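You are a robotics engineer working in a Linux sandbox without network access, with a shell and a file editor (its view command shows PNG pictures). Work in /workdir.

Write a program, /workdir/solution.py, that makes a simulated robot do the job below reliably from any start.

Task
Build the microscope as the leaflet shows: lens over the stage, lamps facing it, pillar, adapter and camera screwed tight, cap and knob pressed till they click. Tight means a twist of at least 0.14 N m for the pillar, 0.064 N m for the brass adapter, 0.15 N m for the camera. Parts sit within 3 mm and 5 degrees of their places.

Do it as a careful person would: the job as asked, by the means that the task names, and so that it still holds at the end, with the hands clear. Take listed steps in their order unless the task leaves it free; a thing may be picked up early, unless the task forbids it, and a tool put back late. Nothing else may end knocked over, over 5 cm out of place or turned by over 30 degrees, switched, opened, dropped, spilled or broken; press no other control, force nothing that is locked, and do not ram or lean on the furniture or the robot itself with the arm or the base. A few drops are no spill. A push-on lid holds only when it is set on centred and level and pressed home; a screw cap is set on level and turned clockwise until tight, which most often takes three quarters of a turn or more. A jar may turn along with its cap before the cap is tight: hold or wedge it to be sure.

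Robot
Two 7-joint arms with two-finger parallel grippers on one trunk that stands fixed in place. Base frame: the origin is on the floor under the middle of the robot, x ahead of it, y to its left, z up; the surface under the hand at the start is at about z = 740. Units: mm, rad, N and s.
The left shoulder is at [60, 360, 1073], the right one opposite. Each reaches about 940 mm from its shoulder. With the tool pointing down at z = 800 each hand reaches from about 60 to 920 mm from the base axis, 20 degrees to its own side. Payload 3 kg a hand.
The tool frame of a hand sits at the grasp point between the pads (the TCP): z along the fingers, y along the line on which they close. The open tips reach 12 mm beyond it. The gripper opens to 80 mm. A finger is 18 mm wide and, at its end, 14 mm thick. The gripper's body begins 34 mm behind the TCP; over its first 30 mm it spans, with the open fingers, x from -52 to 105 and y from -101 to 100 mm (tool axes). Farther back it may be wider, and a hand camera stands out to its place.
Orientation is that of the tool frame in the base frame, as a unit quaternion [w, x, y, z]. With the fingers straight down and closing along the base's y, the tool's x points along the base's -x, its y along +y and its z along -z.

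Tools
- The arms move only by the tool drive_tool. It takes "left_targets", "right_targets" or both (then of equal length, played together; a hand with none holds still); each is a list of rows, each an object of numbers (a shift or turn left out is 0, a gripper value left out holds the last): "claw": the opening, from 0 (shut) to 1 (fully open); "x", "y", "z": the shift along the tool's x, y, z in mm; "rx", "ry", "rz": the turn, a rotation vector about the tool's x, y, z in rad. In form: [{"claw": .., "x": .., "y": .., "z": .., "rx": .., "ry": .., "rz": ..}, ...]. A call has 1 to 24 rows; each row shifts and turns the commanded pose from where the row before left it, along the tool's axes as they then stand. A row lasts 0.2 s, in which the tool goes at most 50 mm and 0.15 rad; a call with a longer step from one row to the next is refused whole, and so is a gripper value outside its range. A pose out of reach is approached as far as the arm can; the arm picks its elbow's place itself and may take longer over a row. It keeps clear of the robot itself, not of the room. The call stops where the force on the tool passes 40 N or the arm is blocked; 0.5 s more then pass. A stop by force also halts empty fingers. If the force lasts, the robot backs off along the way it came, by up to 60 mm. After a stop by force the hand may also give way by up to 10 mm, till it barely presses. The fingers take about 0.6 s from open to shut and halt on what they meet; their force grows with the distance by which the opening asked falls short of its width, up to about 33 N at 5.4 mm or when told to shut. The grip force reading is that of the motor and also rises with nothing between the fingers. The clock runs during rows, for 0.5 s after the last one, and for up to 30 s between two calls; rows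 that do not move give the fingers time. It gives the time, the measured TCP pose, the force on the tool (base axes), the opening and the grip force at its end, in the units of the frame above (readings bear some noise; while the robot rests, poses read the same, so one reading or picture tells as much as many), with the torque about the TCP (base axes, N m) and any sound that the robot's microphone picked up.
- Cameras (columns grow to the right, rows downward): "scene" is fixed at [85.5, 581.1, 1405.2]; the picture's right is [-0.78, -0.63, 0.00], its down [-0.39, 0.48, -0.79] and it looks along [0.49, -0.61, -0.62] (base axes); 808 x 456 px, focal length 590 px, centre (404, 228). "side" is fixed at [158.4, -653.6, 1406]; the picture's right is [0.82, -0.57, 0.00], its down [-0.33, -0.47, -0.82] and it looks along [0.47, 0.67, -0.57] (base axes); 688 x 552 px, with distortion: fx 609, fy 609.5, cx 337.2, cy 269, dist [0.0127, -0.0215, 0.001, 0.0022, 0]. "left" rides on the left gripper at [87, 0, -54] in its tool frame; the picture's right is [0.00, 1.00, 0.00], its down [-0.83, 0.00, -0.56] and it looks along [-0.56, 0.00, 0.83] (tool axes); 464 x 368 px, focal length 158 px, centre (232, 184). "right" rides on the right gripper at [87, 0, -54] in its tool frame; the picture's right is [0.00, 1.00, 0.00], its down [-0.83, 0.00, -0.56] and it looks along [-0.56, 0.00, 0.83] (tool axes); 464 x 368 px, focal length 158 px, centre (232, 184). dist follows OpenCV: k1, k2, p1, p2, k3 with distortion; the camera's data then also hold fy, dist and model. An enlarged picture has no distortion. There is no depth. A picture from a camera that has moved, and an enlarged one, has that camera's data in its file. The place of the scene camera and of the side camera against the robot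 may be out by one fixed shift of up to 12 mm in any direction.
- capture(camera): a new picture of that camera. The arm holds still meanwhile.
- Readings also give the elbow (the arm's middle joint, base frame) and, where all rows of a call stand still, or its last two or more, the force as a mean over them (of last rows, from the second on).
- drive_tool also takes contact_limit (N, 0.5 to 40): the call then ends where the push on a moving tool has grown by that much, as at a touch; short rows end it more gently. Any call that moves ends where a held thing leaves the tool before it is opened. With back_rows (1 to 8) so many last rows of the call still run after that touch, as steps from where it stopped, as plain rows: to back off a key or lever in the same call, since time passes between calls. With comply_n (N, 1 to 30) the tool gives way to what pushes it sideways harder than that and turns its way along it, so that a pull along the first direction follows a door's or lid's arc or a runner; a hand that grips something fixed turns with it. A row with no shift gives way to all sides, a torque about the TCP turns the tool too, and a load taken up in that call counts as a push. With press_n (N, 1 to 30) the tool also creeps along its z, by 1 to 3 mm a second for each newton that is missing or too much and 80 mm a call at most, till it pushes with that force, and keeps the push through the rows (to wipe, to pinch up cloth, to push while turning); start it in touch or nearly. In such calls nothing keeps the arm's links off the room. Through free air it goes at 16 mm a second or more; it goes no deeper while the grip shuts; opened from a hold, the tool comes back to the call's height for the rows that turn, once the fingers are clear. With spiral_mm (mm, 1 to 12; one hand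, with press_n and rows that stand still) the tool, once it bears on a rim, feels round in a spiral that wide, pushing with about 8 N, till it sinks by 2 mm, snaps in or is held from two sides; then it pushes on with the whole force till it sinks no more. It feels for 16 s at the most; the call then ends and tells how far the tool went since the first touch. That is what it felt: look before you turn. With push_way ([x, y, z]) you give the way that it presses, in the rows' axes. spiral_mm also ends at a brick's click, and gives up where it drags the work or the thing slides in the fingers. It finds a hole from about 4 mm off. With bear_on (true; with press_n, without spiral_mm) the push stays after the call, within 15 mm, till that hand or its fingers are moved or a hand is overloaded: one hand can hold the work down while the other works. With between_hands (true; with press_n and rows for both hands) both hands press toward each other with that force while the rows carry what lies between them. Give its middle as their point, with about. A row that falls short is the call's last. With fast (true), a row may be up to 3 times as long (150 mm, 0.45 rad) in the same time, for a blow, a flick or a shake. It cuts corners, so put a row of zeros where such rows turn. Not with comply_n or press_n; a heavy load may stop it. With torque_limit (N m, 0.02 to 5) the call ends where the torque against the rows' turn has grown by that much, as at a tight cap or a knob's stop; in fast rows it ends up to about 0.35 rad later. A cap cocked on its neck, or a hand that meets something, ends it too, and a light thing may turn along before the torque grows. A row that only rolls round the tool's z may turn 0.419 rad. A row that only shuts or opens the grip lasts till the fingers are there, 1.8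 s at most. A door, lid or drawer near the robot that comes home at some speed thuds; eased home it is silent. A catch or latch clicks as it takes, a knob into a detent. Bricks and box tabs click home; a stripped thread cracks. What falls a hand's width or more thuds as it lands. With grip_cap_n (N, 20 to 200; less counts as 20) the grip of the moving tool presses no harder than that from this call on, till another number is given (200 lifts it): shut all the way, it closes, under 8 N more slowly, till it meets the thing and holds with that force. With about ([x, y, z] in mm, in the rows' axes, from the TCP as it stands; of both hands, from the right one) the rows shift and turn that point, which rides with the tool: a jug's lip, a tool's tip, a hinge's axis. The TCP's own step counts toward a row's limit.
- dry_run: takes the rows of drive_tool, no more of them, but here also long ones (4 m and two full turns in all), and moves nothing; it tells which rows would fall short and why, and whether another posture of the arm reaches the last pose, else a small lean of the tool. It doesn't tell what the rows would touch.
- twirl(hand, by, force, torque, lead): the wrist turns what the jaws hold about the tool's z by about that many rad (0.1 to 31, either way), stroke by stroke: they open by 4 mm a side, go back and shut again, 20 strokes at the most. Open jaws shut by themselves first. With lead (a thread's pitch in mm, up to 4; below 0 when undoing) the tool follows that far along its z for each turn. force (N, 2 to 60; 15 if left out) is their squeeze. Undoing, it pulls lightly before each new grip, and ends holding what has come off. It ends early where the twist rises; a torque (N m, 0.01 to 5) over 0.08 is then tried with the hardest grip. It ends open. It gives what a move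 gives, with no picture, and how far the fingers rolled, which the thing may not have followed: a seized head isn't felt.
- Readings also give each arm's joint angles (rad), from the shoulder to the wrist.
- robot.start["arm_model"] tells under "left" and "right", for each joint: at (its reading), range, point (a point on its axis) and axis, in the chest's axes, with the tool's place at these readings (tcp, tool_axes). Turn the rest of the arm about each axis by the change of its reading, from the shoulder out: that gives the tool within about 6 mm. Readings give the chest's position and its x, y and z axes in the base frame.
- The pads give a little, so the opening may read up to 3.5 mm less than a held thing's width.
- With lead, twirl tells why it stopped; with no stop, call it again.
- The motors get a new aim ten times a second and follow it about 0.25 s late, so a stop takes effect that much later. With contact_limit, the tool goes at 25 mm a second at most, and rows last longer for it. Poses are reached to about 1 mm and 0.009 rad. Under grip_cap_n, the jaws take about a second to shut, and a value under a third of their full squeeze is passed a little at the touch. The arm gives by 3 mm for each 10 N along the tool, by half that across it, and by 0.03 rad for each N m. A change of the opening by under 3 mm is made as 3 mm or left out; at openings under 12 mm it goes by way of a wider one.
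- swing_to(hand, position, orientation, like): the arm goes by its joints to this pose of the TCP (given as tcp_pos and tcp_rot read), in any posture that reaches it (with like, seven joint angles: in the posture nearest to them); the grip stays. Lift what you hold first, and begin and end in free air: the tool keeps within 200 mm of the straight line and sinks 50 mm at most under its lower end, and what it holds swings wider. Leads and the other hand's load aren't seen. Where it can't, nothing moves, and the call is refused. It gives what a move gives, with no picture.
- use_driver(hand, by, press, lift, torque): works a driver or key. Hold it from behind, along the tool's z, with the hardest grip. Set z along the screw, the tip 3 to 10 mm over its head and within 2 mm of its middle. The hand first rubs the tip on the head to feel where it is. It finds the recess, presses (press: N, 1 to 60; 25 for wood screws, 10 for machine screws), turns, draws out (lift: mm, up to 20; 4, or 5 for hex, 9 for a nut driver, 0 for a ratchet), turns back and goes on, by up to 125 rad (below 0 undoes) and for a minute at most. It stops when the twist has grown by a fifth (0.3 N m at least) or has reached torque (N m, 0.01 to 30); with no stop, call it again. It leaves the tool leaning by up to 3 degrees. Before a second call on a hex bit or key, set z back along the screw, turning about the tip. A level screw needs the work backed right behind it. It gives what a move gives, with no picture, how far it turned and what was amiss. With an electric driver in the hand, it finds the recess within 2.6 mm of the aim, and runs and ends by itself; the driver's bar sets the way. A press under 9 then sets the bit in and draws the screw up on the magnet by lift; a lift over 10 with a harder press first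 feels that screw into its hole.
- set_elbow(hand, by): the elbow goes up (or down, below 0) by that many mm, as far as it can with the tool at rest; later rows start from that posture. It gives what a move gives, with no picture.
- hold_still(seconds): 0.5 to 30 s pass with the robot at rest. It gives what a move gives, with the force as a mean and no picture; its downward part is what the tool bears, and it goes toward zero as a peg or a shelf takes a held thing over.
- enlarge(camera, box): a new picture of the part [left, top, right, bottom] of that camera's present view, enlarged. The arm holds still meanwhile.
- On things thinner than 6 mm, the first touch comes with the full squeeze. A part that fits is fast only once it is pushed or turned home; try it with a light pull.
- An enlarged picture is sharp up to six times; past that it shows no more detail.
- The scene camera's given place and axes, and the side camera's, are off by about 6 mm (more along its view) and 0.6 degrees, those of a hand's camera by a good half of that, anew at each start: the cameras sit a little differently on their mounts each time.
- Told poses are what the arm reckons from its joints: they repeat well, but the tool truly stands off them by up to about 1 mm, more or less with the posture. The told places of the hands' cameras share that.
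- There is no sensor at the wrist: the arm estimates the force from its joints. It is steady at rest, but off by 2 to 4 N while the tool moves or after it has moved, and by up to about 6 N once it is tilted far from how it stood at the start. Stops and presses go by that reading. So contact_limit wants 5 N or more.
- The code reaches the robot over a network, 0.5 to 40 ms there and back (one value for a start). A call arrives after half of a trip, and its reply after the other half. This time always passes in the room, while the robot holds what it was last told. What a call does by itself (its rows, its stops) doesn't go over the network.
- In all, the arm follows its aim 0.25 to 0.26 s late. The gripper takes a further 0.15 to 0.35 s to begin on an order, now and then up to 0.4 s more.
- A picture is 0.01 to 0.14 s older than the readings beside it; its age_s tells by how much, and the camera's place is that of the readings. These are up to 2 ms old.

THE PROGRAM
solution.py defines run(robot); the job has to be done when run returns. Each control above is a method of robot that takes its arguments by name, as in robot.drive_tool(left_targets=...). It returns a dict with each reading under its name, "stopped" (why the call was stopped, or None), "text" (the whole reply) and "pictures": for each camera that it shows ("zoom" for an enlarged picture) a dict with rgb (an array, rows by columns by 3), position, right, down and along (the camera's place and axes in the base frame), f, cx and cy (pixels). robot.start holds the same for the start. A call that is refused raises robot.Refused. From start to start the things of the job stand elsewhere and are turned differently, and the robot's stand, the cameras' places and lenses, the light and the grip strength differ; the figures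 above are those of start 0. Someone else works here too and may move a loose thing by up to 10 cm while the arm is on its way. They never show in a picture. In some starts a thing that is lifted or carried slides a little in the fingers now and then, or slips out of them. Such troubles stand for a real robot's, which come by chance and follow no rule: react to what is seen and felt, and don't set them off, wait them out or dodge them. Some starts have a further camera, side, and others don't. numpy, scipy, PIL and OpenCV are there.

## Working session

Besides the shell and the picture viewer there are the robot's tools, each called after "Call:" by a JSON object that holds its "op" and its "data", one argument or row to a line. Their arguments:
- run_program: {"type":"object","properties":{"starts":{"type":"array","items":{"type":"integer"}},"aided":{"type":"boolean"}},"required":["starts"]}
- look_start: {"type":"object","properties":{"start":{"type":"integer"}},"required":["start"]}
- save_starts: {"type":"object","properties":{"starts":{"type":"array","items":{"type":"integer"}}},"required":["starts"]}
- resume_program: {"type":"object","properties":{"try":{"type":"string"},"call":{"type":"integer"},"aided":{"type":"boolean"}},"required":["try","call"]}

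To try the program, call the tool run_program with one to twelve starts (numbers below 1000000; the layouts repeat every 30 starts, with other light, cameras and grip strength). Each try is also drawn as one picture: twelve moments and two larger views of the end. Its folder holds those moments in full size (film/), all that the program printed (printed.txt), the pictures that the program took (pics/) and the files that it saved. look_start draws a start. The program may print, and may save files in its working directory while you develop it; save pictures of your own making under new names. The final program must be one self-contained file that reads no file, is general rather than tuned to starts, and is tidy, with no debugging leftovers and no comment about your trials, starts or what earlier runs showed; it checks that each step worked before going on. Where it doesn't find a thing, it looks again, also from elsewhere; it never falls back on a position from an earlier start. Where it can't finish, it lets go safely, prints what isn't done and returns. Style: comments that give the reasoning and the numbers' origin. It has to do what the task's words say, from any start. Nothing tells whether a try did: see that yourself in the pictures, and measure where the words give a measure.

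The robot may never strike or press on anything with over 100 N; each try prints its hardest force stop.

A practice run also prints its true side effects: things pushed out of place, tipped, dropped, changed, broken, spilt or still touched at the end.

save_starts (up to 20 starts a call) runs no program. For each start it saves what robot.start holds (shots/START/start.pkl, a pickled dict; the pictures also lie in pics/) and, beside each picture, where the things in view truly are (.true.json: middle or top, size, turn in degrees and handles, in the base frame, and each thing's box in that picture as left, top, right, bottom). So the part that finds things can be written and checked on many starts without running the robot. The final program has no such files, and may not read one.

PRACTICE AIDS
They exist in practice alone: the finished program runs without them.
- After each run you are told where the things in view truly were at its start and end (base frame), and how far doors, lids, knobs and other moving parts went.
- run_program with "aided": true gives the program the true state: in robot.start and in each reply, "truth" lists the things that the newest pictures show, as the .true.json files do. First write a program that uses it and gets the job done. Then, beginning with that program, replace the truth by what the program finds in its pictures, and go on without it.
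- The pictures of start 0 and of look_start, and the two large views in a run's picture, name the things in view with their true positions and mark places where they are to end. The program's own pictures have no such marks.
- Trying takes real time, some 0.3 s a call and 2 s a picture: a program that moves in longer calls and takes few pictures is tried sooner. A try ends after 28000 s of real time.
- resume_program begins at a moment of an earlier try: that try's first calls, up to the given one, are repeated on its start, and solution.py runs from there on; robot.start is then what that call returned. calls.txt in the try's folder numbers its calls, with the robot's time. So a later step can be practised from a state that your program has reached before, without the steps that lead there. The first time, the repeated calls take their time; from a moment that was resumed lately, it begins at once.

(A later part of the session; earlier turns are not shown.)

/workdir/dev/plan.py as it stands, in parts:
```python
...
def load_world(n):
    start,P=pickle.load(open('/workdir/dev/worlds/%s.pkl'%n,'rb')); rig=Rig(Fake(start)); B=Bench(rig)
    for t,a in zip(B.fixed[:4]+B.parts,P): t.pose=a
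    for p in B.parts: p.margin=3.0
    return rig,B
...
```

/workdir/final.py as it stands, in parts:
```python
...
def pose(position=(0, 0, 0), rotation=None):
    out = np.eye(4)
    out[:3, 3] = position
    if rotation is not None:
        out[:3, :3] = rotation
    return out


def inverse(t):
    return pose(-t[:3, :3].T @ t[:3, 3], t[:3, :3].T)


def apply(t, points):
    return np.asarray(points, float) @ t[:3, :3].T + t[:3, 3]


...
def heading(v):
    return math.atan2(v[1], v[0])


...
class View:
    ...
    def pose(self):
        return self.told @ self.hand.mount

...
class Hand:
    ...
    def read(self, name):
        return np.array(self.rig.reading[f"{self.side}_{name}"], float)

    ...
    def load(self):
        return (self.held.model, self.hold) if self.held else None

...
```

```bash
cd /workdir; cat dev/plan.py dev/st.py dev/load.py; cat src/h_bench.py | sed -n 1,120p
```

```text
"""offline: plan every fetch for the collected starts.  python3 dev/plan.py b|v 31 34 ..."""
exec(open('/workdir/dev/st.py').read())
exec(open('/workdir/dev/data.py').read().split('\n',2)[2])
import os
def world(d):
    f='/workdir/dev/worlds/%s.pkl'%d[-2:]
    if not os.path.exists(f):
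        rig,V,T,B=bench(d)
        if os.path.exists('/tmp/world_%s.pkl'%d[-2:]):
            for p,a in zip(B.parts,pickle.load(open('/tmp/world_%s.pkl'%d[-2:],'rb'))): p.pose=a
        else:
            vs=[v for v in V if v.tag[0] in('leaflet','survey')]; B.assign(B.parts,vs,B.area(PART_AREA))
            for p in B.parts:
                c=[v for v in V if v.tag[0]==TN.get(p.name,p.name) and np.linalg.norm(p.middle-v.tag[1])<35]; old=p.pose
                if c and B.pinpoint(p,c)<SURE: p.pose=old
        with open(d+'/calls.pkl','rb') as h: start=pickle.load(h)[2]
        pickle.dump((start,[t.pose for t in B.fixed[:4]+B.parts]),open(f,'wb'))
    return load_world(d[-2:])
def load_world(n):
    start,P=pickle.load(open('/workdir/dev/worlds/%s.pkl'%n,'rb')); rig=Rig(Fake(start)); B=Bench(rig)
    for t,a in zip(B.fixed[:4]+B.parts,P): t.pose=a
    for p in B.parts: p.margin=3.0
    return rig,B
def plan_all(rig,B,name,brief=True,only=None):
    global pick_up,put_down,locate,hand_over,drag
    out=[]
    def pick_up(b,p,k): out.append('take '+desc(k)); cur[0]=p; out[-1]=p.name[:4]+' '+out[-1]; p.pose=k.at; k.hand.dock=k; k.hand.held=p; return k.hand
    def put_down(h,spots):
        k=next(docks(h,cur[0],[(at,h.dock.grip,c) for at,c in spots]))
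        out.append('DOWN '+desc(k)+' at %s t%.0f'%((inverse(B.board.pose)@k.at)[:2,3].round(),np.degrees(angle_between(k.at[:3,2],Z)))); cur[0].pose=k.at; h.held=None
    def locate(b,p): pass
    def drag(b,p,k,sh): out.append('DRAG %s %s'%(desc(k),sh.round())); p.pose=shifted(p.pose,sh)
    def hand_over(b,g,t): out.append('PASS '+desc(g)+' > '+desc(t)+' at %s'%g.at[:3,3].round()); t.hand.dock=t
    Hand.park=Hand.back_off=lambda s:None; cur=[0]
    for st in leaflet_steps(B):
        out.clear(); t0=time.time()
        if st.part.model is PILLAR: clear_behind_foot(B)
        cur[0]=p=st.part
        if p.pose is None: print(name,p.name,'UNSEEN'); p.pose=st.seat; continue
        t=np.degrees(angle_between(p.pose[:3,2],Z)); where=(inverse(B.board.pose)@p.pose@pose(p.model.middle))[:3,3].round()
        try:
            if only and p.name not in only: raise KeyError
            h=fetch(B,st); k=next(docks(h,p,st.places(h.dock.grip))); out.append('put '+desc(k)+' h%.0f'%(inverse(st.seat)@k.at)[2,3])
            p.pose=st.seat_near(k.at)
        except Trouble as e: out.append('FAIL '+str(e)); p.pose=st.seat
        except KeyError: p.pose=st.seat; out.append('skip')
        if p.model.round: p.pose=st.seat
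        if p.model is FOCUS_ARM: p.pose=st.seat@pose(rotation=turn(-1.9*DEG*Y))
        for h in rig.hands: h.held=None
        p.margin=1.0; B.fixed.append(p)
        if out[-1]!='skip' and (not brief or len(out)>4-(out[1:2]or[''])[0].startswith('xx') or 'DRAG' in out[0] or (p.model is PILLAR and len(out)>2) or 'FAIL' in out[-1] or time.time()-t0>15): print(name,p.name[:6],where,'t%.0f %.1fs'%(t,time.time()-t0),' | '.join(out),flush=True)
def main():
    os.makedirs('/workdir/dev/worlds',exist_ok=True)
    for n in sys.argv[2:]:
        ds=[d for d in DS if d[-2:]==n]
        plan_all(*(world(ds[0]) if ds else load_world(n)),n,sys.argv[1]=='b')
def topview(B,centre,span=130,px=420,extra=()):
    g=np.linspace(-span,span,px); P=np.stack(np.meshgrid(-g,-g,indexing='ij'),-1).reshape(-1,2)+centre[:2]
    O=np.column_stack([P,np.full(len(P),1200.)]); ray=np.tile([0,0,-500.],(len(P),1)); H=np.full(len(P),700.); C=np.zeros((len(P),3))
    pal=np.array([(60,60,60),(230,230,230),(230,40,40),(220,180,40),(40,80,240),(70,130,200),(60,140,100),(150,150,130)])
    for t in B.scenery()+list(extra):
        b=inverse(t.pose); e=t.model.entries(apply(b,O),ray@t.pose[:3,:3]); h=1200-500*e.min(0); m=h>H
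        H[m]=h[m]; C[m]=pal[np.array([s.colour for s in t.model.solids])[e.argmin(0)[m]]]
    H=H.reshape(px,px); im=(C.reshape(px,px,3)*np.clip(0.7+(H[...,None]-748)/60,0.4,1.1)).clip(0,255).astype('u1')
    im[np.abs(cv2.Laplacian(H,-1))>2]=0
    return im
def from_run(run,k=0):
    rig,B,steps=load_state(run,k); d=glob.glob('/workdir/runs/'+run)[0]
    with open(d+'/calls.pkl','rb') as h: start=pickle.load(h)[2]
    return start,[t.pose for t in B.fixed[:4]+B.parts]
if __name__=='__main__' and len(sys.argv)>2: main()
"""offline: rebuild a bench from a saved state.  rig,B,steps=load_state('030_start32',k)"""
import sys; sys.path.insert(0,'/workdir/dev'); exec(open('/workdir/dev/load.py').read())
from rec import *
from mont import mont
import collections
def desc(k): t=k.at@k.grip.tool; return '%s tilt%d z%.0f lean%.0f yaw%.0f o%.0f c%.1f'%(k.hand.side[0],k.grip.tilt,k.grip.tool[2,3],np.degrees(angle_between(t[:3,2],-Z)),np.degrees(heading(t[:3,1]))-90,k.opening-k.grip.width,k.cost)
def load_state(run,k=-1):
    d=glob.glob('/workdir/runs/'+run)[0]; fs=sorted(glob.glob(d+'/state_*.pkl')); f=fs[k] if abs(k)<50 else [x for x in fs if int(x[-8:-4])<=k][-1]; st=pickle.load(open(f,'rb'))
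    with open(d+'/calls.pkl','rb') as h: rig=Rig(Fake(pickle.load(h)[2]))
    B=Bench(rig)
    for t,(n,p,m,a,fx) in zip(B.fixed[:4]+B.parts,st['things']):
        t.pose,t.margin,t.astray=p,m,a
        if fx and t not in B.fixed: B.fixed.append(t)
    for h,(m,c,l,w) in zip(rig.hands,st['hands']): h.mount,h.cast=m,c
    steps=leaflet_steps(B)
    for s,i in zip(steps,st['order']): s.part=B.parts[i]
    return rig,B,steps
def views(run,rig,lo,hi):
    C=[c for c in calls(glob.glob('/workdir/runs/'+run)[0])[1:] if 'refused' not in c[2]]; out=[]
    for n,(name,a,r) in enumerate(C[:hi],1):
        rig.reading.update(r)
        if n>=lo and name in('enlarge','capture'):
            v=View(list(pics(r)['pictures'].values())[0],rig.hands[a['camera']=='right']); v.n=n; out.append(v)
    return out
def overlay(v,things,scenery=(),gamma=0.7,col=(255,0,255),im=None):
    if im is None: im=np.ascontiguousarray((255*(v.rgb/255.)**gamma).astype('u1'))
    for t in things:
        for q in v.project(v.edges_near(t,list(scenery),1)[0])[0]: cv2.circle(im,(int(q[0]*16),int(q[1]*16)),12,col,-1,cv2.LINE_AA,4)
    return im
def why(hand,part,at,grip,lift=True):
    tool=at@grip.tool; things=hand.rig.known(but=[part]); o=min(80,grip.width+8)
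    for tag,w in(('room',o),('shut',grip.width)):
        r={t.name:hand.room([tool],[t],w)[0] for t in things}; n=min(r,key=r.get)
        if r[n]<LEAST_ROOM: return '%s %s %.1f'%(tag,n.replace(' ','_'),r[n])
    qs=hand.arm.solve([tool])[0]
    if not qs: return 'ik'
    r={t.name:hand.arm_room(qs[:1],[t])[0] for t in things}; n=min(r,key=r.get)
    if r[n]<0: return 'arm %s %.0f'%(n,r[n])
    wp=things+[Thing('',part.model,at)]
    if not(hand.way_out(tool,qs[0],-tool[:3,2],wp,o) or hand.way_out(tool,qs[0],Z,wp,o)): return 'empty'
    if not hand.way_out(tool,qs[0],Z,things,grip.width,(part.model,inverse(grip.tool))): return 'loaded'
    return 'ok'
def whys(hand,part,sel=lambda g:True):
    return dict(collections.Counter(' '.join(why(hand,part,t,g).split()[:2]) for t in twins(part.model,part.pose) for g in grips(part.model) if sel(g) and (t@g.tool)[2,2]<-math.cos(STEEPEST)))
import glob,sys,time,pickle
for _f in sorted(glob.glob('/workdir/src/*.py')): exec(compile(open(_f).read(),_f,'exec'))
np.set_printoptions(precision=2,suppress=True,linewidth=200)
# ----------------------------------------------------------------------------
# Finding things on the bench
# ----------------------------------------------------------------------------

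TABLE_HEIGHT = 740.0  # roughly, from the task; the foot's measured pose takes over once it is found
PART_AREA = ((-185, -390), (285, 400))  # where parts can lie, in the foot's frame
LEAFLET_AREA = ((180, -170), (360, 170))
SURE = 0.5  # share of its edges that a thing meets when it is truly there: right fits meet 0.6 to 1, wrong places 0.3
FAINT = 0.2  # merit under which a part counts as not seen
KIT = [("camera", CAMERA), ("cap", CAP), ("adapter", ADAPTER), ("focus arm", FOCUS_ARM), ("pillar", PILLAR),
       ("disc", DISC), ("lens", LENS), ("sleeve", SLEEVE), ("lamp", LAMP), ("lamp", LAMP), ("knob", KNOB)]


@functools.lru_cache(maxsize=None)
def resting_attitudes(model):
    """On each of its six sides or leaning, as over the board's edge; every 20 degrees."""
    found, leaning = [], [X - 2 * Z, 2 * X - Z] if model.round or len(model.alike) > 1 else []
    for down, yaw in itertools.product([-Z, Z, X, -X, Y, -Y] + leaning, range(0, 360, 20)):
        attitude = turn(Z * yaw * DEG) @ shortest_turn(down, -Z)
        if all(model.twist(attitude, other) > 0.15 for other in found):
            found.append(attitude)
    return found


def square(middle, reach):
    return middle[:2] + reach * np.array([[-1, -1], [1, 1]])


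class Bench:
    """The foot with all that is fixed around it, the leaflet, and the parts."""

    def __init__(self, rig):
        self.rig = rig
        self.foot, self.board, self.table = Thing("foot", FOOT), Thing("board", WORK_BOARD), Thing("table", TABLE)
        self.leaflet = Thing("leaflet", LEAFLET, margin=2.0)
        self.parts = [Thing(name, model) for name, model in KIT]
        self.focus_arm = next(part for part in self.parts if part.model is FOCUS_ARM)
        self.fixed = [self.foot, self.board, self.table, self.leaflet]  # and the parts, once they are built in
        self.unseen = Thing("unseen room", None)
        rig.things += self.fixed + self.parts + [self.unseen]

    def scenery(self, but=()):
        return [thing for thing in self.rig.known(but) if thing in self.fixed + self.parts]

    def loose(self, but=()):
        return self.scenery(but=[*self.fixed, *but])

    def refit(self, thing, views):
        """Measure a thing that is in place anew, as each posture sees it a little off. Only the foot can have been
        pushed far, and it takes along all that is built on it."""
        before = thing.pose
        spread = {FOOT: (2, 2, 0.6, 5e-4, 5e-4, 0.007), PILLAR: (1, 1, 0.6, 0.002, 0.002, 1e-4)}.get(
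            thing.model, (2, 2, 0.8, 0.007, 0.007, 0.03))
        share, _ = fit_edges(thing, views, self.scenery(), spread, (3, 2, *FINE))
        if thing is not self.foot:
            if share < 0.8 * SURE or not thing.model.alike_poses(thing.pose, before, 4):
                thing.pose = before
            return
        if share < SURE + 0.1:
            guesses = [thing.pose] + [before @ pose(way * reach, turn(Z * yaw)) for way in circle(8)
                                      for reach in (7, 15) for yaw in (0, -0.1, 0.1)]
            if self.best_fit(thing, guesses, views, (*spread[:5], 0.03)) < SURE:
                thing.pose = before
        for part in self.built():
            part.pose = thing.pose @ inverse(before) @ part.pose

    def built(self):
        return [part for part in self.parts if part in self.fixed]

    def behind_foot(self, point):
        """Whether a point lies between the pillar's place and the leaflet, where the hand won't fit later."""
        x, y, _ = apply(inverse(self.board.pose), point)
        return x > PILLAR_X + 10 and abs(y) < 140

    def area(self, box):
        """A box in the board's frame as one in the base frame."""
        corners = apply(self.board.pose, [(x, y, 0) for x, _ in box for _, y in box])
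        return np.array([corners.min(0), corners.max(0)])[:, :2]

    def floor(self, points):
        """The height of the table, the board, the pedestal or the foot under each point. Nothing rests on the
        leaflet, whose pictures of the parts would be taken for them, so there the floor is far down."""
        points = points[..., :2] @ np.eye(2, 3) + self.board.pose[2, 3] * Z
        local = apply(inverse(self.board.pose), points)
        height = np.full(local.shape[:-1], TABLE_TOP)
        for solid, top in zip(WORK_BOARD.solids[:2] + FOOT.solids[:1], (BOARD_TOP, BOARD_TOP + 8, 0)):
            local[..., 2] = top - 1
            height[solid.distance(apply(solid.back, local)) < 0] = top
        local = apply(inverse(self.leaflet.pose), points)
        height[(local[..., 0] > -3) & (np.abs(local[..., 1]) < LEAFLET.high[1] + 10)] = -TABLE_HEIGHT
        return height + self.board.pose[2, 3]

    def find_level(self, model, views, box, height, yaws, step):
        """Where a large thing may stand level at a known height, the best pose first."""
        evidence = Evidence(views, [])
        guesses = sweep(evidence, model, [turn(Z * yaw) for yaw in yaws], box,
                        lambda points: np.full(points.shape[:-1], height), step, 6)
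        found = [climb(evidence.judge(model, guess), guess, model.middle, (step, step, 0, 0, 0, 0.05), self.rig.random)
                 for guess in guesses]
        return [at for _, at in sorted(found, key=lambda entry: -entry[0])]

    def find_leaflet(self, views):
        """The leaflet only matters as an obstacle."""
        height = self.board.pose[2, 3] + TABLE_TOP - 1
        guesses = self.find_level(LEAFLET_ON_MAT, views, self.area(LEAFLET_AREA), height, np.arange(-24, 25, 3) * DEG, 8)
        if self.best_fit(self.leaflet, guesses, views, (10, 10, 0.3, 0.0005, 0.0005, 0.04), scale=2.2) < SURE:
            raise Trouble("the leaflet was not found")

    def best_fit(self, thing, guesses, views, spread, scale=1.0, merit=lambda at: 0.0):
        """Fit the thing by its edges from each guess and keep the best; gives the share of its edges that met.
        As edges hold on to whatever lies nearest, the best fits are shaken and fitted again."""
        model, others = thing.model, self.scenery(but=[thing])
        for reaches, keep, shakes in (((5, 3, 1.8), 5, 3), ((4, 2.5, 1.5), 2, 5), ((4, 2.5, 1.5), 3, 0), (FINE, 1, 0)):
            fits = []
            for thing.pose in guesses:
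                fits.append((*fit_edges(thing, views, others, spread, scale * np.array(reaches)), thing.pose))
            usual = np.median([count for _, count, _ in fits]) + 1
            # An edge that is met speaks for a pose as much as one that is missed speaks against it.
            fits.sort(key=lambda fit: (0.5 - fit[0]) * fit[1] / usual - merit(fit[2]))
            best = []
```

```bash
cd /workdir; cat src/e_arm.py; cat src/c_parts.py
```

```text
# ----------------------------------------------------------------------------
# Arm kinematics, for many postures at once, from the robot's own arm model.
# ----------------------------------------------------------------------------

REST_POSTURE = np.array([0.15, 0.25, 0.1, 1.95, 0.0, 1.0, 0.0])  # elbow up, as the robot stands at the start
EASE = np.array([0.5, 0.3, 1.0, 0.1, 0.3, 0.3, 0.0])  # how much each joint is wanted near that posture
JOINT_MARGIN = 0.1  # kept from the joints' ends, where the robot starts to fall short of its rows
STRETCHED = 0.65    # elbow angle under which the arm is nearly straight and stops following


class Arm:
    def __init__(self, model, chest, sign):
        self.sign = sign  # the arms are mirror images: 1 for the left, -1 for the right
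        self.at, self.limits = np.array(model["at"]), np.array(model["range"])
        self.points = apply(chest, model["point"])
        self.axes = unit(model["axis"]) @ chest[:3, :3].T
        self.tool = chest @ pose(model["tcp"], Rotation.from_matrix(np.transpose(model["tool_axes"])).as_matrix())
        self.cross = np.array([np.cross(np.eye(3), axis) for axis in self.axes])
        self.low, self.high = self.limits[:, 0] + JOINT_MARGIN, self.limits[:, 1] - JOINT_MARGIN
        self.low[3] = STRETCHED

    def forward(self, q):
        """For rows of joint angles: the tool's poses, and each joint's point and axis."""
        rotation, shift = np.tile(np.eye(3), (len(q), 1, 1)), np.zeros((len(q), 3))
        points, axes = np.zeros((2, len(q), 7, 3))
        for i, k in enumerate(self.cross):
            points[:, i], axes[:, i] = rotation @ self.points[i] + shift, rotation @ self.axes[i]
            a = (q[:, i] - self.at[i])[:, None, None]
            rotation = rotation @ (np.eye(3) + np.sin(a) * k + (1 - np.cos(a)) * (k @ k))
            shift = points[:, i] - rotation @ self.points[i]
        tools = np.tile(np.eye(4), (len(q), 1, 1))
        tools[:, :3, :3], tools[:, :3, 3] = rotation @ self.tool[:3, :3], rotation @ self.tool[:3, 3] + shift
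        return tools, points, axes

    def _step(self, q, goals, pull):
        """One least-squares step toward the goals (in metres and rad), and the error before it."""
        tools, points, axes = self.forward(q)
        jacobian = np.concatenate([np.cross(axes, tools[:, None, :3, 3] - points) / 400, axes], 2)
        error = np.hstack([(goals[:, :3, 3] - tools[:, :3, 3]) / 400,
                           turn_vector(goals[:, :3, :3] @ tools[:, :3, :3].transpose(0, 2, 1))])
        wanted = error - np.einsum("nij,ni->nj", jacobian, pull)
        gram = jacobian.transpose(0, 2, 1) @ jacobian + 1e-3 * np.eye(6)
        step = pull + (jacobian @ np.linalg.solve(gram, wanted[..., None]))[..., 0]
        return step / np.maximum(1, np.abs(step).max(1, keepdims=True) / 0.5), np.linalg.norm(error, axis=1)

    def solve(self, goals):
        """For each goal a list of postures that reach it, the most relaxed first."""
        if not len(goals):
            return []
        rolls = (0.0, 1.3, -1.3)  # of the forearm: tools that point sideways need it turned
        goals = np.repeat(np.asarray(goals), len(rolls), 0)
        q = np.tile(REST_POSTURE, (len(goals), 1))
        q[:, 4] = np.tile(rolls, len(goals) // len(rolls))
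        tools, _, axes = self.forward(q)
        swung = np.cross(tools[:, :3, 0], goals[:, :3, 0]) + np.cross(tools[:, :3, 1], goals[:, :3, 1])
        kept = (tools[:, :3, :2] * goals[:, :3, :2]).sum((1, 2))
        q[:, 6] += np.arctan2((swung * axes[:, 6]).sum(1), kept)
        for i in range(26):
            pull = (REST_POSTURE - q) * EASE * (0.25 if i < 20 else 0)
            step, error = self._step(q, goals, pull)
            q += step
            q[:, :6] = np.clip(q[:, :6], self.low[:6], self.high[:6])
        q[:, 6] = (q[:, 6] - self.low[6]) % (2 * math.pi) + self.low[6]
        good = (error < 2e-3) & (q[:, 6] < self.high[6])
        out = []
        for rows, fits in zip(q.reshape(-1, len(rolls), 7), good.reshape(-1, len(rolls))):
            rows = sorted(rows[fits], key=self.strain)
            out.append([r for i, r in enumerate(rows) if all(np.abs(r - o).max() > 0.2 for o in rows[:i])])
        return out

    def strain(self, q):
        """Grows with the distance from the rest posture and toward the joints' ends."""
        room = np.minimum(q - self.low, self.high - q)
        return float(0.1 * (EASE * (q - REST_POSTURE) ** 2).sum() + (np.maximum(0.35 - room, 0) / 0.35).sum()
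                     + 2 * max(abs(q[4]) - 2.2, 0))  # swing_to may find no way to a forearm that is rolled right over

    def follow(self, q, goals):
        """The postures in which the robot passes the poses by rows (it moves its joints least), or None."""
        out = []
        for goal in goals:
            for _ in range(12):
                step, error = self._step(q[None], goal[None], np.zeros((1, 7)))
                if error[0] < 1e-3:
                    break
                q = np.clip(q + step[0], self.low - JOINT_MARGIN / 2, self.high + JOINT_MARGIN / 2)
            else:
                return None
            out.append(q)
        return np.array(out)

    def links(self, q):
        """Balls that cover the arm from the middle of the upper arm to the wrist: centres for each row, and radii.
        The forearm holds the wrist from the robot's inner side, where it stands out by 130 mm."""
        _, points, axes = self.forward(q)
        shoulder, elbow, wrist, flange = points[:, 0], points[:, 3], points[:, 4], points[:, 6]
        centres = ([shoulder + s * (elbow - shoulder) for s in (0.5, 0.75)]
                   + [elbow + s * (wrist - elbow) for s in (0, 0.2, 0.4, 0.6, 0.8, 1)] + [flange]
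                   + [elbow + s * (wrist - elbow) - out * self.sign * axes[:, 5]
                      for s, out in ((0.6, 50), (0.8, 70), (1, 78))])
        return np.stack(centres, 1), np.array([80, 80, 85, 80, 80, 80, 80, 85, 65, 50, 48, 62.0])
# ----------------------------------------------------------------------------
# The kit, the bench and the hand. Sizes were measured in enlarged pictures from
# the hand cameras. A part's origin is the middle of its underside, z its axis
# as it is built in. The foot's origin is the middle of the stage on its top
# face, with x toward the pillar.
# ----------------------------------------------------------------------------

# LIGHT is white, grey and bare metal alike; MIXED is print and clutter of any colour.
BLACK, LIGHT, RED, GOLD, BLUE, BOARD, MAT, MIXED = range(8)

BOARD_TOP, TABLE_TOP = -16.0, -24.0  # in the foot's frame
PILLAR_X, SOCKET_Y, SHAFT = 90.0, 60.0, (-48.5, 54.0)
PILLAR_PEG = (113.0, 130.0, BOARD_TOP)  # where the board has a peg to stand the pillar on
RING_TOP = 15.5  # of the focus arm's big ring, on which the lens hangs by its collar
ACROSS = turn(X * 90 * DEG)

FOOT = Model(
    [Box((-67, 123), (-75, 75), (-16, 0), LIGHT, fillet=1.0, corner=10),
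     Cylinder(37.7, 0, 4, BLACK, fillet=0.5, frame=pose((PILLAR_X, 0, 0))),
     Cylinder(10, 3, 15.6, LIGHT, fillet=0.8, frame=pose((PILLAR_X, 0, 0))),
     Cylinder(5.9, 0, 11, LIGHT, fillet=1.0, frame=pose((*SHAFT, 0)))]
    + [Box((-11, 11), (y - 11, y + 11), (0, 15), BLACK, fillet=0.4, hole=10.8) for y in (SOCKET_Y, -SOCKET_Y)],
    marks=[((0, 0, 0.01), 59)])
# The work board with the disc's pedestal, its lettering, the sleeve's peg, the knob's pin and two lamp holders.
WORK_BOARD = Model(
    [Box((-137, 163), (-310, 310), (TABLE_TOP, BOARD_TOP), BOARD),
     Cylinder(40, BOARD_TOP, BOARD_TOP + 8, BOARD, frame=pose((-87, 140, 0))),
     Box((-129, -110), (-88, 88), (TABLE_TOP, BOARD_TOP + 0.05), MIXED),
     Cylinder(25, BOARD_TOP, BOARD_TOP + 11, BOARD, frame=pose((113, 215, 0))),
     Cylinder(7, BOARD_TOP, BOARD_TOP + 10, BOARD, frame=pose((-100, 240, 0)))]
    + [Box((-98, -76), (y - 11, y + 11), (BOARD_TOP, BOARD_TOP + 15), BOARD) for y in (-135, -215)])
# The table with the grey underlay and, to the right, the leads, plugs and phones that have nothing to do with the job.
TABLE = Model(
    [Box((-180, 480), (-1100, 428), (-60, TABLE_TOP), MAT),
     Box((-152, 226), (-230, 168), (-60, TABLE_TOP + 0.05), MIXED),
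     Box((68, 262), (-1100, -352), (-60, TABLE_TOP + 4), MIXED),
     Box((222, 262), (-1100, -361), (-60, TABLE_TOP + 8), MIXED),
     Box((305, 480), (-1100, -345), (-60, TABLE_TOP + 70), MIXED)])
# An A3 sheet that leans back; its origin is the middle of its lower edge.
LEAN = pose((0, 0, 4), turn(Y * 29 * DEG))
LEAFLET = Model([Box((0, 1.5), (-210, 210), (0, 297), MIXED, frame=LEAN)])
# What the searches for the foot and the leaflet match: each with the ground around it.
FOOT_ON_BOARD = Model(FOOT.solids + WORK_BOARD.solids[:1])
LEAFLET_ON_MAT = Model([Box((0, 1), (-210, 210), (0, 45), LIGHT, frame=LEAN), Box((-22, 0), (-210, 210), (-1, 0), MAT),
                        Box((-22, 20), (-250, -215), (-1, 0), MAT), Box((-22, 20), (215, 250), (-1, 0), MAT)])

DISC = Model([Cylinder(58, 0, 11, BLACK, fillet=0.8)], [((0, 0, 11), 50), ((0, 0, 11), 28)], round_=True)
KNOB = Model([Cylinder(21.7, 0, 16.8, BLACK, fillet=0.8), Cylinder(16, 16.6, 17, LIGHT)], [((0, 0, 0), 6.5)], round_=True)
PILLAR = Model([Cylinder(25, 0, 170, LIGHT, fillet=1.0), Cylinder(16, 169, 178, LIGHT, fillet=1.0)], round_=True)
SLEEVE = Model([Cylinder(36, 0, 70, BLACK, bore=25.9, fillet=0.5)], round_=True, alike=[turn(X * math.pi)])
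CAP = Model([Cylinder(30, 0, 14, RED, fillet=1.6)], [((0, 0, 0), 16.4)], round_=True)
LENS = Model([Cylinder(39.8, 0, 55, BLACK, fillet=0.8), Cylinder(50, 55, 67, LIGHT, fillet=0.6),
              Cylinder(25, 67, 73, LIGHT), Cylinder(20, 72.7, 73.1, BLACK)], round_=True)
ADAPTER = Model([Cylinder(34, 0, 30, GOLD, fillet=0.8), Cylinder(25, 30, 36, GOLD)],
                [((0, 0, 36), 18), ((0, 0, 0), 25.5)], round_=True)
CAMERA = Model([Box((-22, 22), (-22, 22), (10, 46), BLUE, fillet=2.5), Cylinder(34, 0, 10, BLACK, fillet=0.5)],
               alike=[turn(Z * k * 90 * DEG) for k in (1, 2, 3)])
# The lamp's head looks along its x and down.
LAMP = Model([Box((-8.75, 8.75), (-8.75, 8.75), (13.5, 61), BLACK, fillet=1.5),
              Box((-4.9, 4.9), (-4.9, 4.9), (0, 13.5), LIGHT),
              Cylinder(17, -19, 0, LIGHT, fillet=0.3, frame=pose((19.6, 0, 42.3), turn(Y * 124.6 * DEG)))])
# The focus arm's origin is under its collar; the big ring lies toward -x.
FOCUS_ARM = Model([Cylinder(42, 0, 33.5, LIGHT, bore=26, fillet=0.6),
                   Cylinder(56, 0, RING_TOP, LIGHT, bore=41, fillet=0.6, frame=pose((-PILLAR_X, 0, 0))),
                   Box((-47.5, -15), (-13, 13), (0, 30), LIGHT, fillet=1.5),
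                   Box((-67, -40), (-13, 13), (0, 14), LIGHT, fillet=0.5),
                   Cylinder(21.5, -26, 26, BLACK, fillet=0.6, frame=pose((-36, 0, 16), ACROSS))])

FULL_OPENING = 80.0
TIP = 12.0  # how far the fingers reach beyond the TCP
EYE = np.array([87.0, 0.0, -54.0])  # the hand camera in the tool frame


@functools.lru_cache(maxsize=None)
def hand_shape(opening):
    """The hand in the tool frame: its model, and points on it, each with the room that it wants around it.

    The pads are known exactly and have to go close to things; the farther back a piece, the rougher its shape.
    """
    def fingers(xs, inner, outer, zs):
        return [Box(xs, sorted((side * (opening / 2 + inner), side * (opening / 2 + outer))), zs, LIGHT)
                for side in (1, -1)]

    stalk = pose((30, 0, -95), turn(Y * 65 * DEG))
    pieces = [(fingers((-9, 9), 0, 14, (-7, TIP)), 4.5, 0.0),
              (fingers((-10, 10), 1, 18, (-22, -7)) + fingers((-10.5, 10.5), 3, 21, (-34, -22)), 8, 0.5),
              ([Box((-18, 18), (-102, 102), (-112, -34), LIGHT), Box((-52, -18), (-16, 16), (-82, -45), LIGHT),
                Box((75, 112), (-12, 12), (-83, -50), BLACK), Cylinder(18, 0, 56, BLACK, frame=stalk)], 13, 3.0),
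              ([Cylinder(62, -112, -92, LIGHT), Cylinder(90, -295, -107, LIGHT),
                Box((-35, 35), (-92, 0), (-158, -112), LIGHT), Box((-12, 12), (0, 105), (-127, -112), LIGHT)], 20, 6.0)]
    shells = [(apply(s.frame, s.shell(step)), room) for solids, step, room in pieces for s in solids]
    return (Model([s for solids, _, _ in pieces for s in solids]), np.vstack([p for p, _ in shells]),
            np.concatenate([np.full(len(p), room) for p, room in shells]))


def tool_axes(yaw, tilt=0.0):
    """Fingers down. At yaw 0 they close along y with the camera on the robot's side; tilt lowers the camera."""
    return turn(Z * yaw) @ np.diag([-1.0, 1.0, -1.0]) @ turn(-Y * tilt)
```

```bash
cd /workdir; ls dev/worlds | tr '\n' ' '; sed -n 120,190p src/h_bench.py; cat src/i_scout.py src/g_look.py
```

```text
30.pkl 31.pkl 32.pkl 33.pkl 34.pkl 37.pkl 38.pkl 39.pkl 41.pkl 44.pkl 46.pkl 47.pkl 52.pkl 54.pkl 56.pkl 57.pkl 59.pkl 65.pkl             best = []
            for _, _, at in fits:
                if len(best) < keep and not any(model.alike_poses(at, other) for other in best):
                    best.append(at)
            guesses = best + [model.changed(at, 0.8 * likely_changes(spread) @ self.rig.random.normal(size=6))
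                              for at in best * shakes]
        thing.pose = guesses[0]
        return fits[0][0]

    def candidates(self, part, views, box, count):
        """Where the part may lie within a box, by its colours: (merit, pose), the best first."""
        model, evidence, found = part.model, Evidence(views, self.scenery(but=[part])), []

        def merit(poses):
            points = model.samples[0][::2] @ poses[:, :3, :3].transpose(0, 2, 1) + poses[:, None, :3, 3]
            gap = (points[..., 2] - self.floor(points)).min(1)
            return judge(poses) - 0.015 * np.maximum(gap - 2, 0) - 0.03 * np.maximum(-gap - 1, 0)

        step, swivel = float(np.clip(model.radius / 7, 4, 8)), min(0.25, 9 / model.radius)
        for guess in sweep(evidence, model, resting_attitudes(model), box, self.floor, step, count):
            judge = evidence.judge(model, guess)
            found.append(climb(merit, guess, model.middle, [4] * 3 + [swivel] * 3, self.rig.random))
        return sorted(found, key=lambda entry: -entry[0])

    def assign(self, parts, views, box):
        """Find the parts in views from afar. A small part's shape fits into a larger one's outline, so whichever
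        explains the most goes first, and those that wanted the same place look again."""
        def best(part):
            others, fits = self.scenery(but=[part]), []
            evidence, guesses = Evidence(views, others), [at for _, at in self.candidates(part, views, box, 8)]
            if part.model is PILLAR:  # standing, it mirrors the board and has no colour to be found by
                guesses.append(self.board.pose @ pose(PILLAR_PEG))
            for part.pose in guesses + part.likely:
                showing = [view for view in views if view.inside(view.project(part.middle)[0])] or views[:1]
                share, _ = fit_edges(part, showing, others, (4, 4, 3, 0.15, 0.15, 0.15), (5, 3, 2, 1.5))
                clash = any(overlap(part, other) > 5 for other in [self.leaflet] + self.loose(but=[part]))
                fits.append((evidence.merit(part.model, part.pose) + share - 0.5 - clash, part.pose))
            part.pose = None
            return max(fits, key=lambda fit: fit[0])

        for part in parts:
            part.pose = None
        waiting = {part: best(part) for part in parts}
        while waiting:
            part = max(waiting, key=lambda p: waiting[p][0] * p.model.radius)
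            merit, at = waiting.pop(part)
            if merit > FAINT:
                part.pose, part.margin, part.astray = at, 3.0, False
                for other, (_, wanted) in waiting.items():
                    if part.distance(apply(wanted, other.model.shell), 5).min() < 2:
                        waiting[other] = best(other)

    def pinpoint(self, part, views):
        """Find the part within 25 mm of where it is believed to be. Gives the share of its edges that met.

        Colours hardly tell which way up a stubby part is, so every attitude that they allow is tried."""
        model, evidence = part.model, Evidence(views, self.scenery(but=[part]))
        found = self.candidates(part, views, square(part.middle, 25), 6)
        guesses = [model.changed(at, np.r_[0, 0, 0, flip * at[:3, 0]])
                   for at in [part.pose] + [at for _, at in found[:3]] for flip in (0, math.pi)]
        top, middle = found[0][0], apply(found[0][1], model.middle)
        tumbled = [pose(middle - a @ model.middle, a) for a in resting_attitudes(model)]
        guesses += [at for at in part.likely if pose_gap(at, part.pose)[0] < 60]
        guesses += [at for at in tumbled if evidence.merit(model, at) > top - (0.5 if at[2, 2] > 0.99 else 0.3)]
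        return self.best_fit(part, guesses, views, np.repeat([4, min(0.25, 7 / model.radius)], 3),
                             merit=lambda at: 0.5 * evidence.merit(model, at) + 0.04 * at[2, 2])
# ----------------------------------------------------------------------------
# Where to look
# ----------------------------------------------------------------------------

WORKSPACE = ((400, -250), (800, 300))  # where a foot could stand for both arms to work on it
# Room that may hold something before it has been looked at: parts as high as the pillar, and the leaflet behind them.
UNSEEN_TABLE = Model([Box((250, 700), (-1000, 1000), (600, 935), MAT), Box((700, 1200), (-1000, 1000), (600, 1015), MAT)])
UNSEEN_BENCH = Model([Box((-200, 215), (-1000, 1000), (-100, 165), MAT),
                      Box((0, 100), (-330, 330), (0, 300), MAT, frame=pose((185, 0, TABLE_TOP), turn(Y * 27 * DEG)))])


def explore(bench, attempt):
    """The first look round: the foot, the cameras' mounts, the leaflet, the parts. Each attempt looks from elsewhere."""
    rig, foot = bench.rig, bench.foot
    for thing in bench.fixed:
        thing.pose = None
    bench.unseen.model, bench.unseen.pose = UNSEEN_TABLE, np.eye(4)
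    views = []
    for hand in rig.hands:
        hand.other.park()
        look_from(hand, np.array([580, hand.sign * (60 + 90 * (attempt % 3)), TABLE_HEIGHT]), -0.5 * hand.sign, 0, 520)
        views.append(View(rig.call("capture", camera=hand.side)["pictures"][hand.side], hand))
    at = bench.find_level(FOOT_ON_BOARD, views, WORKSPACE, TABLE_HEIGHT, np.arange(-30, 31, 6) * DEG, 14)[0]
    foot.pose = bench.board.pose = bench.table.pose = bench.unseen.pose = at
    bench.unseen.model = UNSEEN_BENCH

    # The foot seen from all round is the gauge for the cameras, which sit up to 8 mm off their told places.
    gauge, views = [], []
    for hand in rig.hands[::-1]:
        hand.other.park()
        for yaw, tilt, distance in ((40, 0, 340), (0, 25, 400), (0, -30, 320), (-45, 10, 340), (-95, 0, 340)):
            if not look_from(hand, foot.middle, hand.sign * (yaw + 7 * attempt) * DEG, tilt * DEG, distance):
                continue
            gauge.append(snap(hand, apply(at, FOOT.shell), 25))
            if tilt > 20:  # this one also sees the leaflet
                views.append(snap(hand, apply(at, [(x, y, z) for x, z in ((200, -24), (380, 240)) for y in (-310, 310)]), 0))
        views += scan(bench, hand)
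    share, _ = fit_edges(foot, gauge, [], (10, 10, 10, 0.01, 0.01, 0.1), (20, 14, 10, 7, 5, 3, 2, 1.5, 1.2, 1), True)
    if share < SURE:
        raise Trouble("the foot was not found")
    bench.board.pose = bench.table.pose = foot.pose
    bench.find_leaflet(views)
    bench.assign(bench.parts, views, bench.area(PART_AREA))
    bench.unseen.pose = None


def scan(bench, hand):
    """Views of the hand's half of the bench: four cells, each from two sides."""
    cells = [apply(bench.board.pose, (x, hand.sign * y, -10)) for x, y in ((-70, 90), (-70, 270), (145, 270), (145, 90))]
    return look_over(hand, [(cell, -45) for cell in cells] + [(cell, 25) for cell in cells[::-1]], 105)


def look_over(hand, sights, reach):
    """Steep views of squares of the bench, given as (middle, yaw). The yaw is varied a little, so that no two
    searches see the same."""
    return [snap(hand, middle + reach * np.array([X + Y, X - Y, Y - X, -X - Y]), 0) for middle, yaw in sights
            if look_from(hand, middle, hand.sign * (yaw + hand.rig.random.uniform(-8, 8)) * DEG, -8 * DEG, 340)]


def nearer_hands(rig, point):
    return sorted(rig.hands, key=lambda hand: -hand.sign * point[1])


def search_bench(bench, but=None):
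    """Look for all the loose parts, all over the bench."""
    views = []
    for hand in bench.rig.hands:
        hand.other.park()
        views += scan(bench, hand)
    bench.assign([part for part in bench.parts if part not in [*bench.fixed, but]], views, bench.area(PART_AREA))


def search_around(bench, part):
    """Look for a part within 150 mm of where it was last."""
    middle, hand = np.append(part.middle[:2], bench.floor(part.middle)), nearer_hands(bench.rig, part.middle)[0]
    hand.other.park()
    if views := look_over(hand, [(middle, yaw) for yaw in (-70, 0, 60)], 150):
        bench.assign([part], views, square(middle, 150))


def close_ups(hand, thing, border=18.0, also=None):
    """Near pictures from two sides. Pictures of a second thing from the same places share their errors."""
    hand.other.park()
    views, others = [], []
    for _ in range(2):
        views.append(close_up(hand, thing, views, border))
        if also:
            others.append(snap(hand, apply(also.pose, also.model.shell), 15))
    return (views, others) if also else views


def locate(bench, part):
    """Measure a part's pose from near by. Where it isn't, search for it, farther each time."""
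    for searches in range(4):
        if part.pose is not None and not part.astray:
            believed = part.pose
            if bench.pinpoint(part, close_ups(nearer_hands(bench.rig, part.middle)[0], part)) > SURE:
                part.margin = 1.0
                for other in bench.loose(but=[part]):  # what was seen from afar in the same place was a mistake
                    other.astray = overlap(part, other) > 5
                return
            part.pose, part.astray = believed, True
        if searches == 0 and part.pose is not None:
            search_around(bench, part)
        elif searches < 3:
            search_bench(bench)
    raise Trouble(f"the {part.name} was not found")
# ----------------------------------------------------------------------------
# Looking. Only the hand cameras are used: they get close, and what is measured
# with a hand's own camera shares that arm's errors, which then cancel.
# ----------------------------------------------------------------------------

LOOK_DISTANCES = (165, 210, 270, 340, 420)
SHARPEST_ZOOM = 6


def snap(hand, points, border):
    """A picture from where the hand stands, enlarged to the points and a border (mm) around them."""
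    wide = hand.wide
    local = apply(inverse(hand.pose @ hand.lens @ hand.mount), points)
    depth = np.maximum(local[:, 2:], 20.0)
    pixels, pad = wide["f"] * local[:, :2] / depth + [wide["cx"], wide["cy"]], wide["f"] * border / depth
    size = np.array(wide["rgb"].shape[1::-1], float)
    low, high = np.clip((pixels - pad).min(0), 0, size), np.clip((pixels + pad).max(0), 0, size)
    span = size * max(((high - low) / size).max(), 1 / SHARPEST_ZOOM)
    corner = np.clip((low + high - span) / 2, 0, size - span)
    reply = hand.rig.call("enlarge", camera=hand.side, box=[round(v) for v in np.r_[corner, corner + span]])
    return View(reply["pictures"]["zoom"], hand)


def aimed(hand, target, yaw, tilt, distance):
    """The tool pose from which the camera looks straight at the target."""
    axes = tool_axes(yaw, tilt)
    return pose(target - axes @ apply(hand.lens, Z * distance), axes)


def take_stand(hand, tools, costs, subject=None):
    """Go to the cheapest of the poses that is in free air and in reach, counting what it hides of the subject.
    Gives whether there was one."""
    things = hand.obstacles()
    order = np.argsort(costs)
    best = (math.inf, None, None)
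    for batch in np.array_split(order, math.ceil(len(order) / 12)):
        if costs[batch[0]] > best[0]:
            break
        batch = batch[hand.room(tools[batch], things, load=hand.load) >= FREE_AIR + 3]
        for i, postures in zip(batch, hand.arm.solve(tools[batch])):
            for posture in postures[:1]:
                cost = costs[i] + hand.arm.strain(posture) + 0.15 * np.abs(posture - hand.posture).max()
                if subject:
                    cost += 4 * hidden_share(subject, apply(tools[i], EYE), things)
                if cost < best[0] and hand.arm_room([posture], things)[0] > 15:
                    best = (cost, tools[i], posture)
    if best[1] is None:
        return False
    hand.travel(*best[1:])
    hand.rig.rest()
    return True


def hidden_share(subject, eye, things):
    points, normals, areas, _ = subject.model.samples
    points, normals = apply(subject.pose, points), normals @ subject.pose[:3, :3].T
    weights = areas * np.maximum((normals * unit(eye - points)).sum(1), 0)
    return weights @ hidden(points, eye, [thing for thing in things if thing is not subject]) / weights.sum()


def look_from(hand, target, yaw, tilt, distance):
    """Stand for a look at a point, as near as can be to the given direction and distance."""
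    options = np.array(list(itertools.product((0, -0.2, 0.2, -0.4, 0.4, -0.7, 0.7), (0, -0.15, 0.15, -0.3),
                                              (0, 30, 60, 100, 150))))
    tools = np.array([aimed(hand, target, *(option + [yaw, tilt, distance])) for option in options])
    return take_stand(hand, tools, np.abs(options) @ [4, 8, 0.015])


def close_up(hand, thing, earlier=(), border=18.0):
    """A near picture of a thing, from another side than the earlier views."""
    middle = thing.middle
    options = np.array(list(itertools.product(np.arange(-180, 180, 15) * DEG, (0, 0.3, -0.25), LOOK_DISTANCES)))
    options = options[options[:, 2] > 1.9 * thing.model.radius]
    tools = np.array([aimed(hand, middle, *option) for option in options])
    costs = options[:, 2] / 120 + 0.8 * np.abs(options[:, 1] - 0.1)
    for view in earlier:
        costs += 2.5 * np.maximum(np.cos(options[:, 0] - heading(middle - view.pose[:3, 3])), 0)
    if not take_stand(hand, tools, costs, thing):
        raise Trouble(f"the {hand.side} hand has no place to look at the {thing.name} from")
    return snap(hand, apply(thing.pose, thing.model.shell), border)
```

View /workdir/runs/040_start148/film.png

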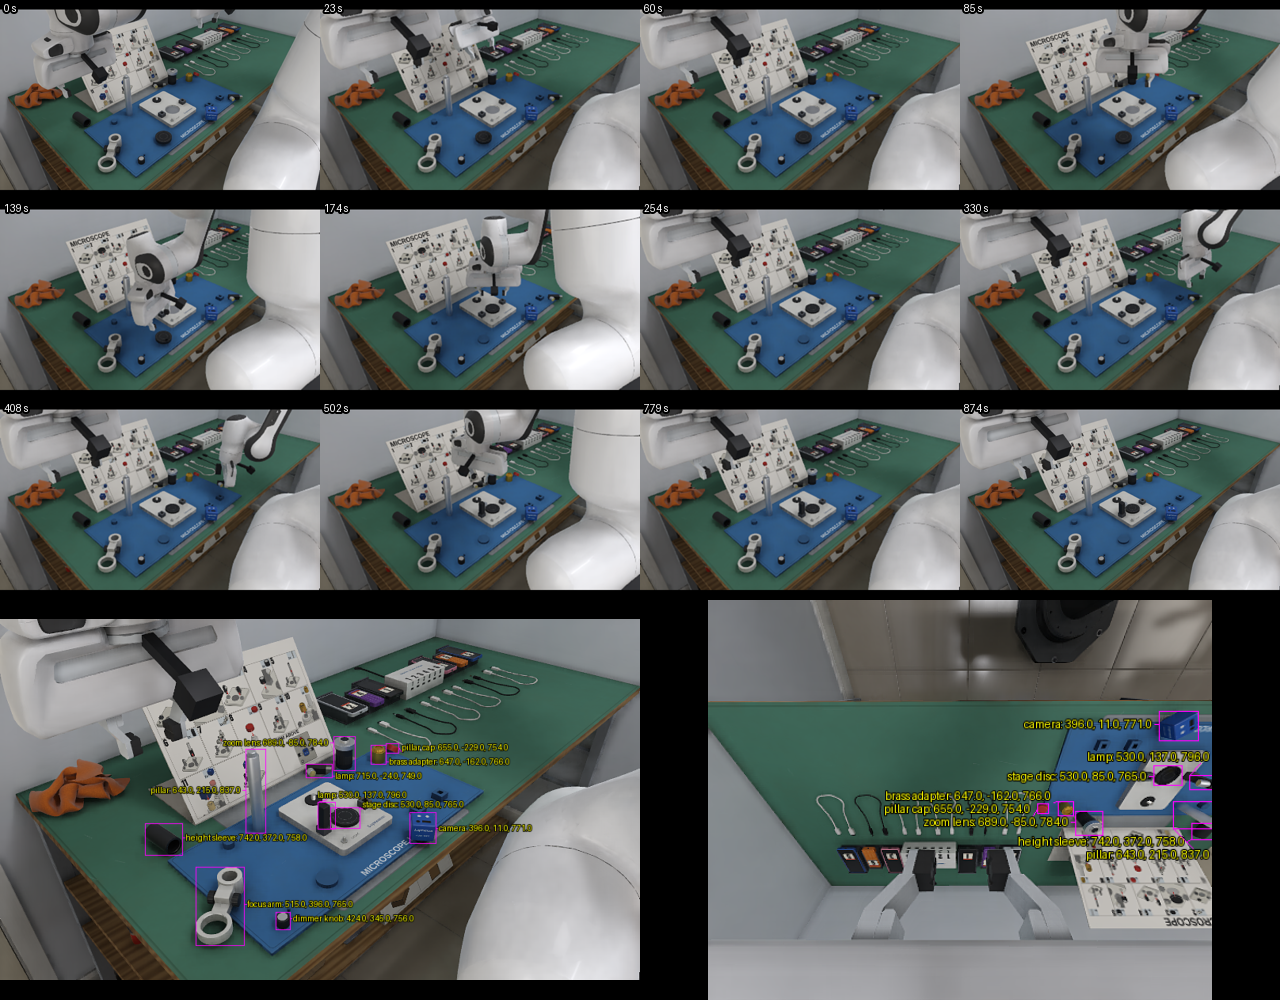

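Call:
{"op": "save_starts", "data": {
  "starts": [140,148]
}}

```text
shots/140: start.pkl, pics/000_scene.true.json, pics/000_right.true.json, pics/000_left.true.json, pics/000_side.true.json
shots/148: start.pkl, pics/000_scene.true.json, pics/000_right.true.json, pics/000_left.true.json, pics/000_side.true.json
```

```bash
cd /workdir; ls shots | tr '\n' ' '; ls runs/040_start148/pics | tail -6; cat dev/rec.py | head -60
```

```text
0 1 10 11 12 13 14 140 148 15 16 17 18 19 2 20 21 22 23 24 25 26 27 28 29 3 4 5 6 7 8 9 530_zoom.json
530_zoom.png
536_zoom.json
536_zoom.png
539_zoom.json
539_zoom.png
"""recording proxy and replay (development only)"""
import pickle,cv2,numpy as np,time
class Rec:
    def __init__(s,robot,quiet=False):
        s.r=robot; s.start=robot.start; s.Refused=robot.Refused; s.f=open('calls.pkl','wb'); s.n=0; s.put('start',{},robot.start); s.logf=open('log.txt','w'); s.t=0; s.cpu=time.process_time()
    def put(s,name,args,rep):
        r=dict(rep)
        if 'pictures' in r:
            keep=r['pictures'] if name in('enlarge','capture','start') else {}
            r['pictures']={k:{**v,'rgb':cv2.imencode('.png',v['rgb'])[1]} for k,v in keep.items()}
        pickle.dump((name,args,r),s.f); s.f.flush()
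    def log(s,*a): print('[%d t%.0f]'%(s.n,s.t),*a,file=s.logf,flush=True)
    def __getattr__(s,name):
        def f(**k):
            try: rep=getattr(s.r,name)(**k)
            except s.Refused as x:
                s.put(name,k,{'refused':str(x)}); s.log('REFUSED',name,str(x)[:200]); raise
            s.n+=1; s.t=rep.get('time',s.t); s.put(name,k,rep)
            if rep.get('truth') and name in('enlarge','capture'):
                t=rep['truth']; t=t['things'] if isinstance(t,dict) else t
                with open('truth.txt','a') as h: print(s.n,{x['name']:x.get('yaw') for x in t if any(w in x['name'] for w in('lens','adapter','camera','pillar','foot','base'))},file=h)
            return rep
        return f
def calls(d):
    out=[]
    with open(d+'/calls.pkl','rb') as f:
        while True:
            try: c=pickle.load(f)
            except EOFError: break
            out.append(c)
    return out
def pics(r):
    for p in r.get('pictures',{}).values():
        if p['rgb'].ndim<3: p['rgb']=cv2.imdecode(p['rgb'],1)
    return r
class Fake:
    class Refused(Exception): pass
    def __init__(s,start): s.start=pics(start)
```

```bash
cd /workdir; python3 - <<'EOF'
import json,glob
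T={}
for f in glob.glob('shots/148/pics/*.true.json'):
    t=json.load(open(f)); t=t['things'] if isinstance(t,dict) else t
    for x in t: T[x['name']+str(x.get('centre'))]=x
for k,x in T.items():
    if any(w in k for w in('lamp','leaf','foot','sleeve','lens','arm')): print({a:b for a,b in x.items() if a not in('box',)})
EOF
python3 - <<'EOF'
import sys; sys.argv=['x']
exec(open('/workdir/dev/plan.py').read())
import json
for n in ('30','31','32','33','34','37'):
    rig,B=load_world(n); T={}
    for f in glob.glob('/workdir/shots/%d/pics/*.true.json'%(int(n)%30)):
        t=json.load(open(f)); t=t['things'] if isinstance(t,dict) else t
        for x in t: T[x['name']]=x
    L=T.get('microscope leaflet'); F=T['microscope foot']
    print(n,B.board.pose[:3,3].round(),F['centre'],L and (apply(inverse(B.leaflet.pose),np.array(L['centre'],float)).round(),L['yaw'],np.degrees(heading(B.leaflet.pose[:3,0])).round()),(B.leaflet.pose[:3,3]-B.board.pose[:3,3]).round())
EOF
```

```text
{'name': 'lamp', 'centre': [715.0, -24.0, 749.0], 'size': [34.0, 18.0, 61.0], 'yaw': 131.0, 'tilt': 90, 'foot_top_z': [740.0, 758.0]}
{'name': 'lamp', 'centre': [396.0, -172.0, 757.0], 'size': [34.0, 18.0, 61.0], 'yaw': 134.0, 'tilt': 90, 'foot_top_z': [748.0, 766.0]}
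{'name': 'height sleeve', 'centre': [742.0, 372.0, 758.0], 'size': [36.0, 36.0, 70.0], 'yaw': 94.0, 'tilt': 90, 'foot_top_z': [735.0, 781.0]}
{'name': 'focus arm', 'centre': [515.0, 396.0, 765.0], 'size': [56.0, 139.0, 34.0], 'yaw': -143.0, 'tilt': 0, 'foot_top_z': [748.0, 782.0]}
{'name': 'zoom lens', 'centre': [689.0, -85.0, 784.0], 'size': [50.0, 50.0, 73.0], 'yaw': -110.0, 'tilt': 0, 'foot_top_z': [748.0, 821.0]}
{'name': 'microscope foot', 'centre': [558.0, 85.0, 764.0], 'size': [148.0, 188.0, 32.0], 'yaw': -90.0, 'tilt': 0, 'foot_top_z': [748.0, 780.0]}
30 [580. -16. 764.] [608.0, -15.0, 764.0] (array([ 97.,   2., 132.]), -88.0, np.float64(2.0)) [242. -95. -23.]
31 [528.  86. 764.] [558.0, 85.0, 764.0] None [249. -21. -24.]
32 [480.  85. 764.] [508.0, 85.0, 764.0] None [266. -11. -23.]
33 [680. 135. 764.] [708.0, 135.0, 764.0] None [219. -29. -23.]
34 [529. -14. 763.] [558.0, -15.0, 764.0] None [267.  23. -23.]
37 [629. -16. 764.] [658.0, -15.0, 764.0] None [265.  79. -24.]
```

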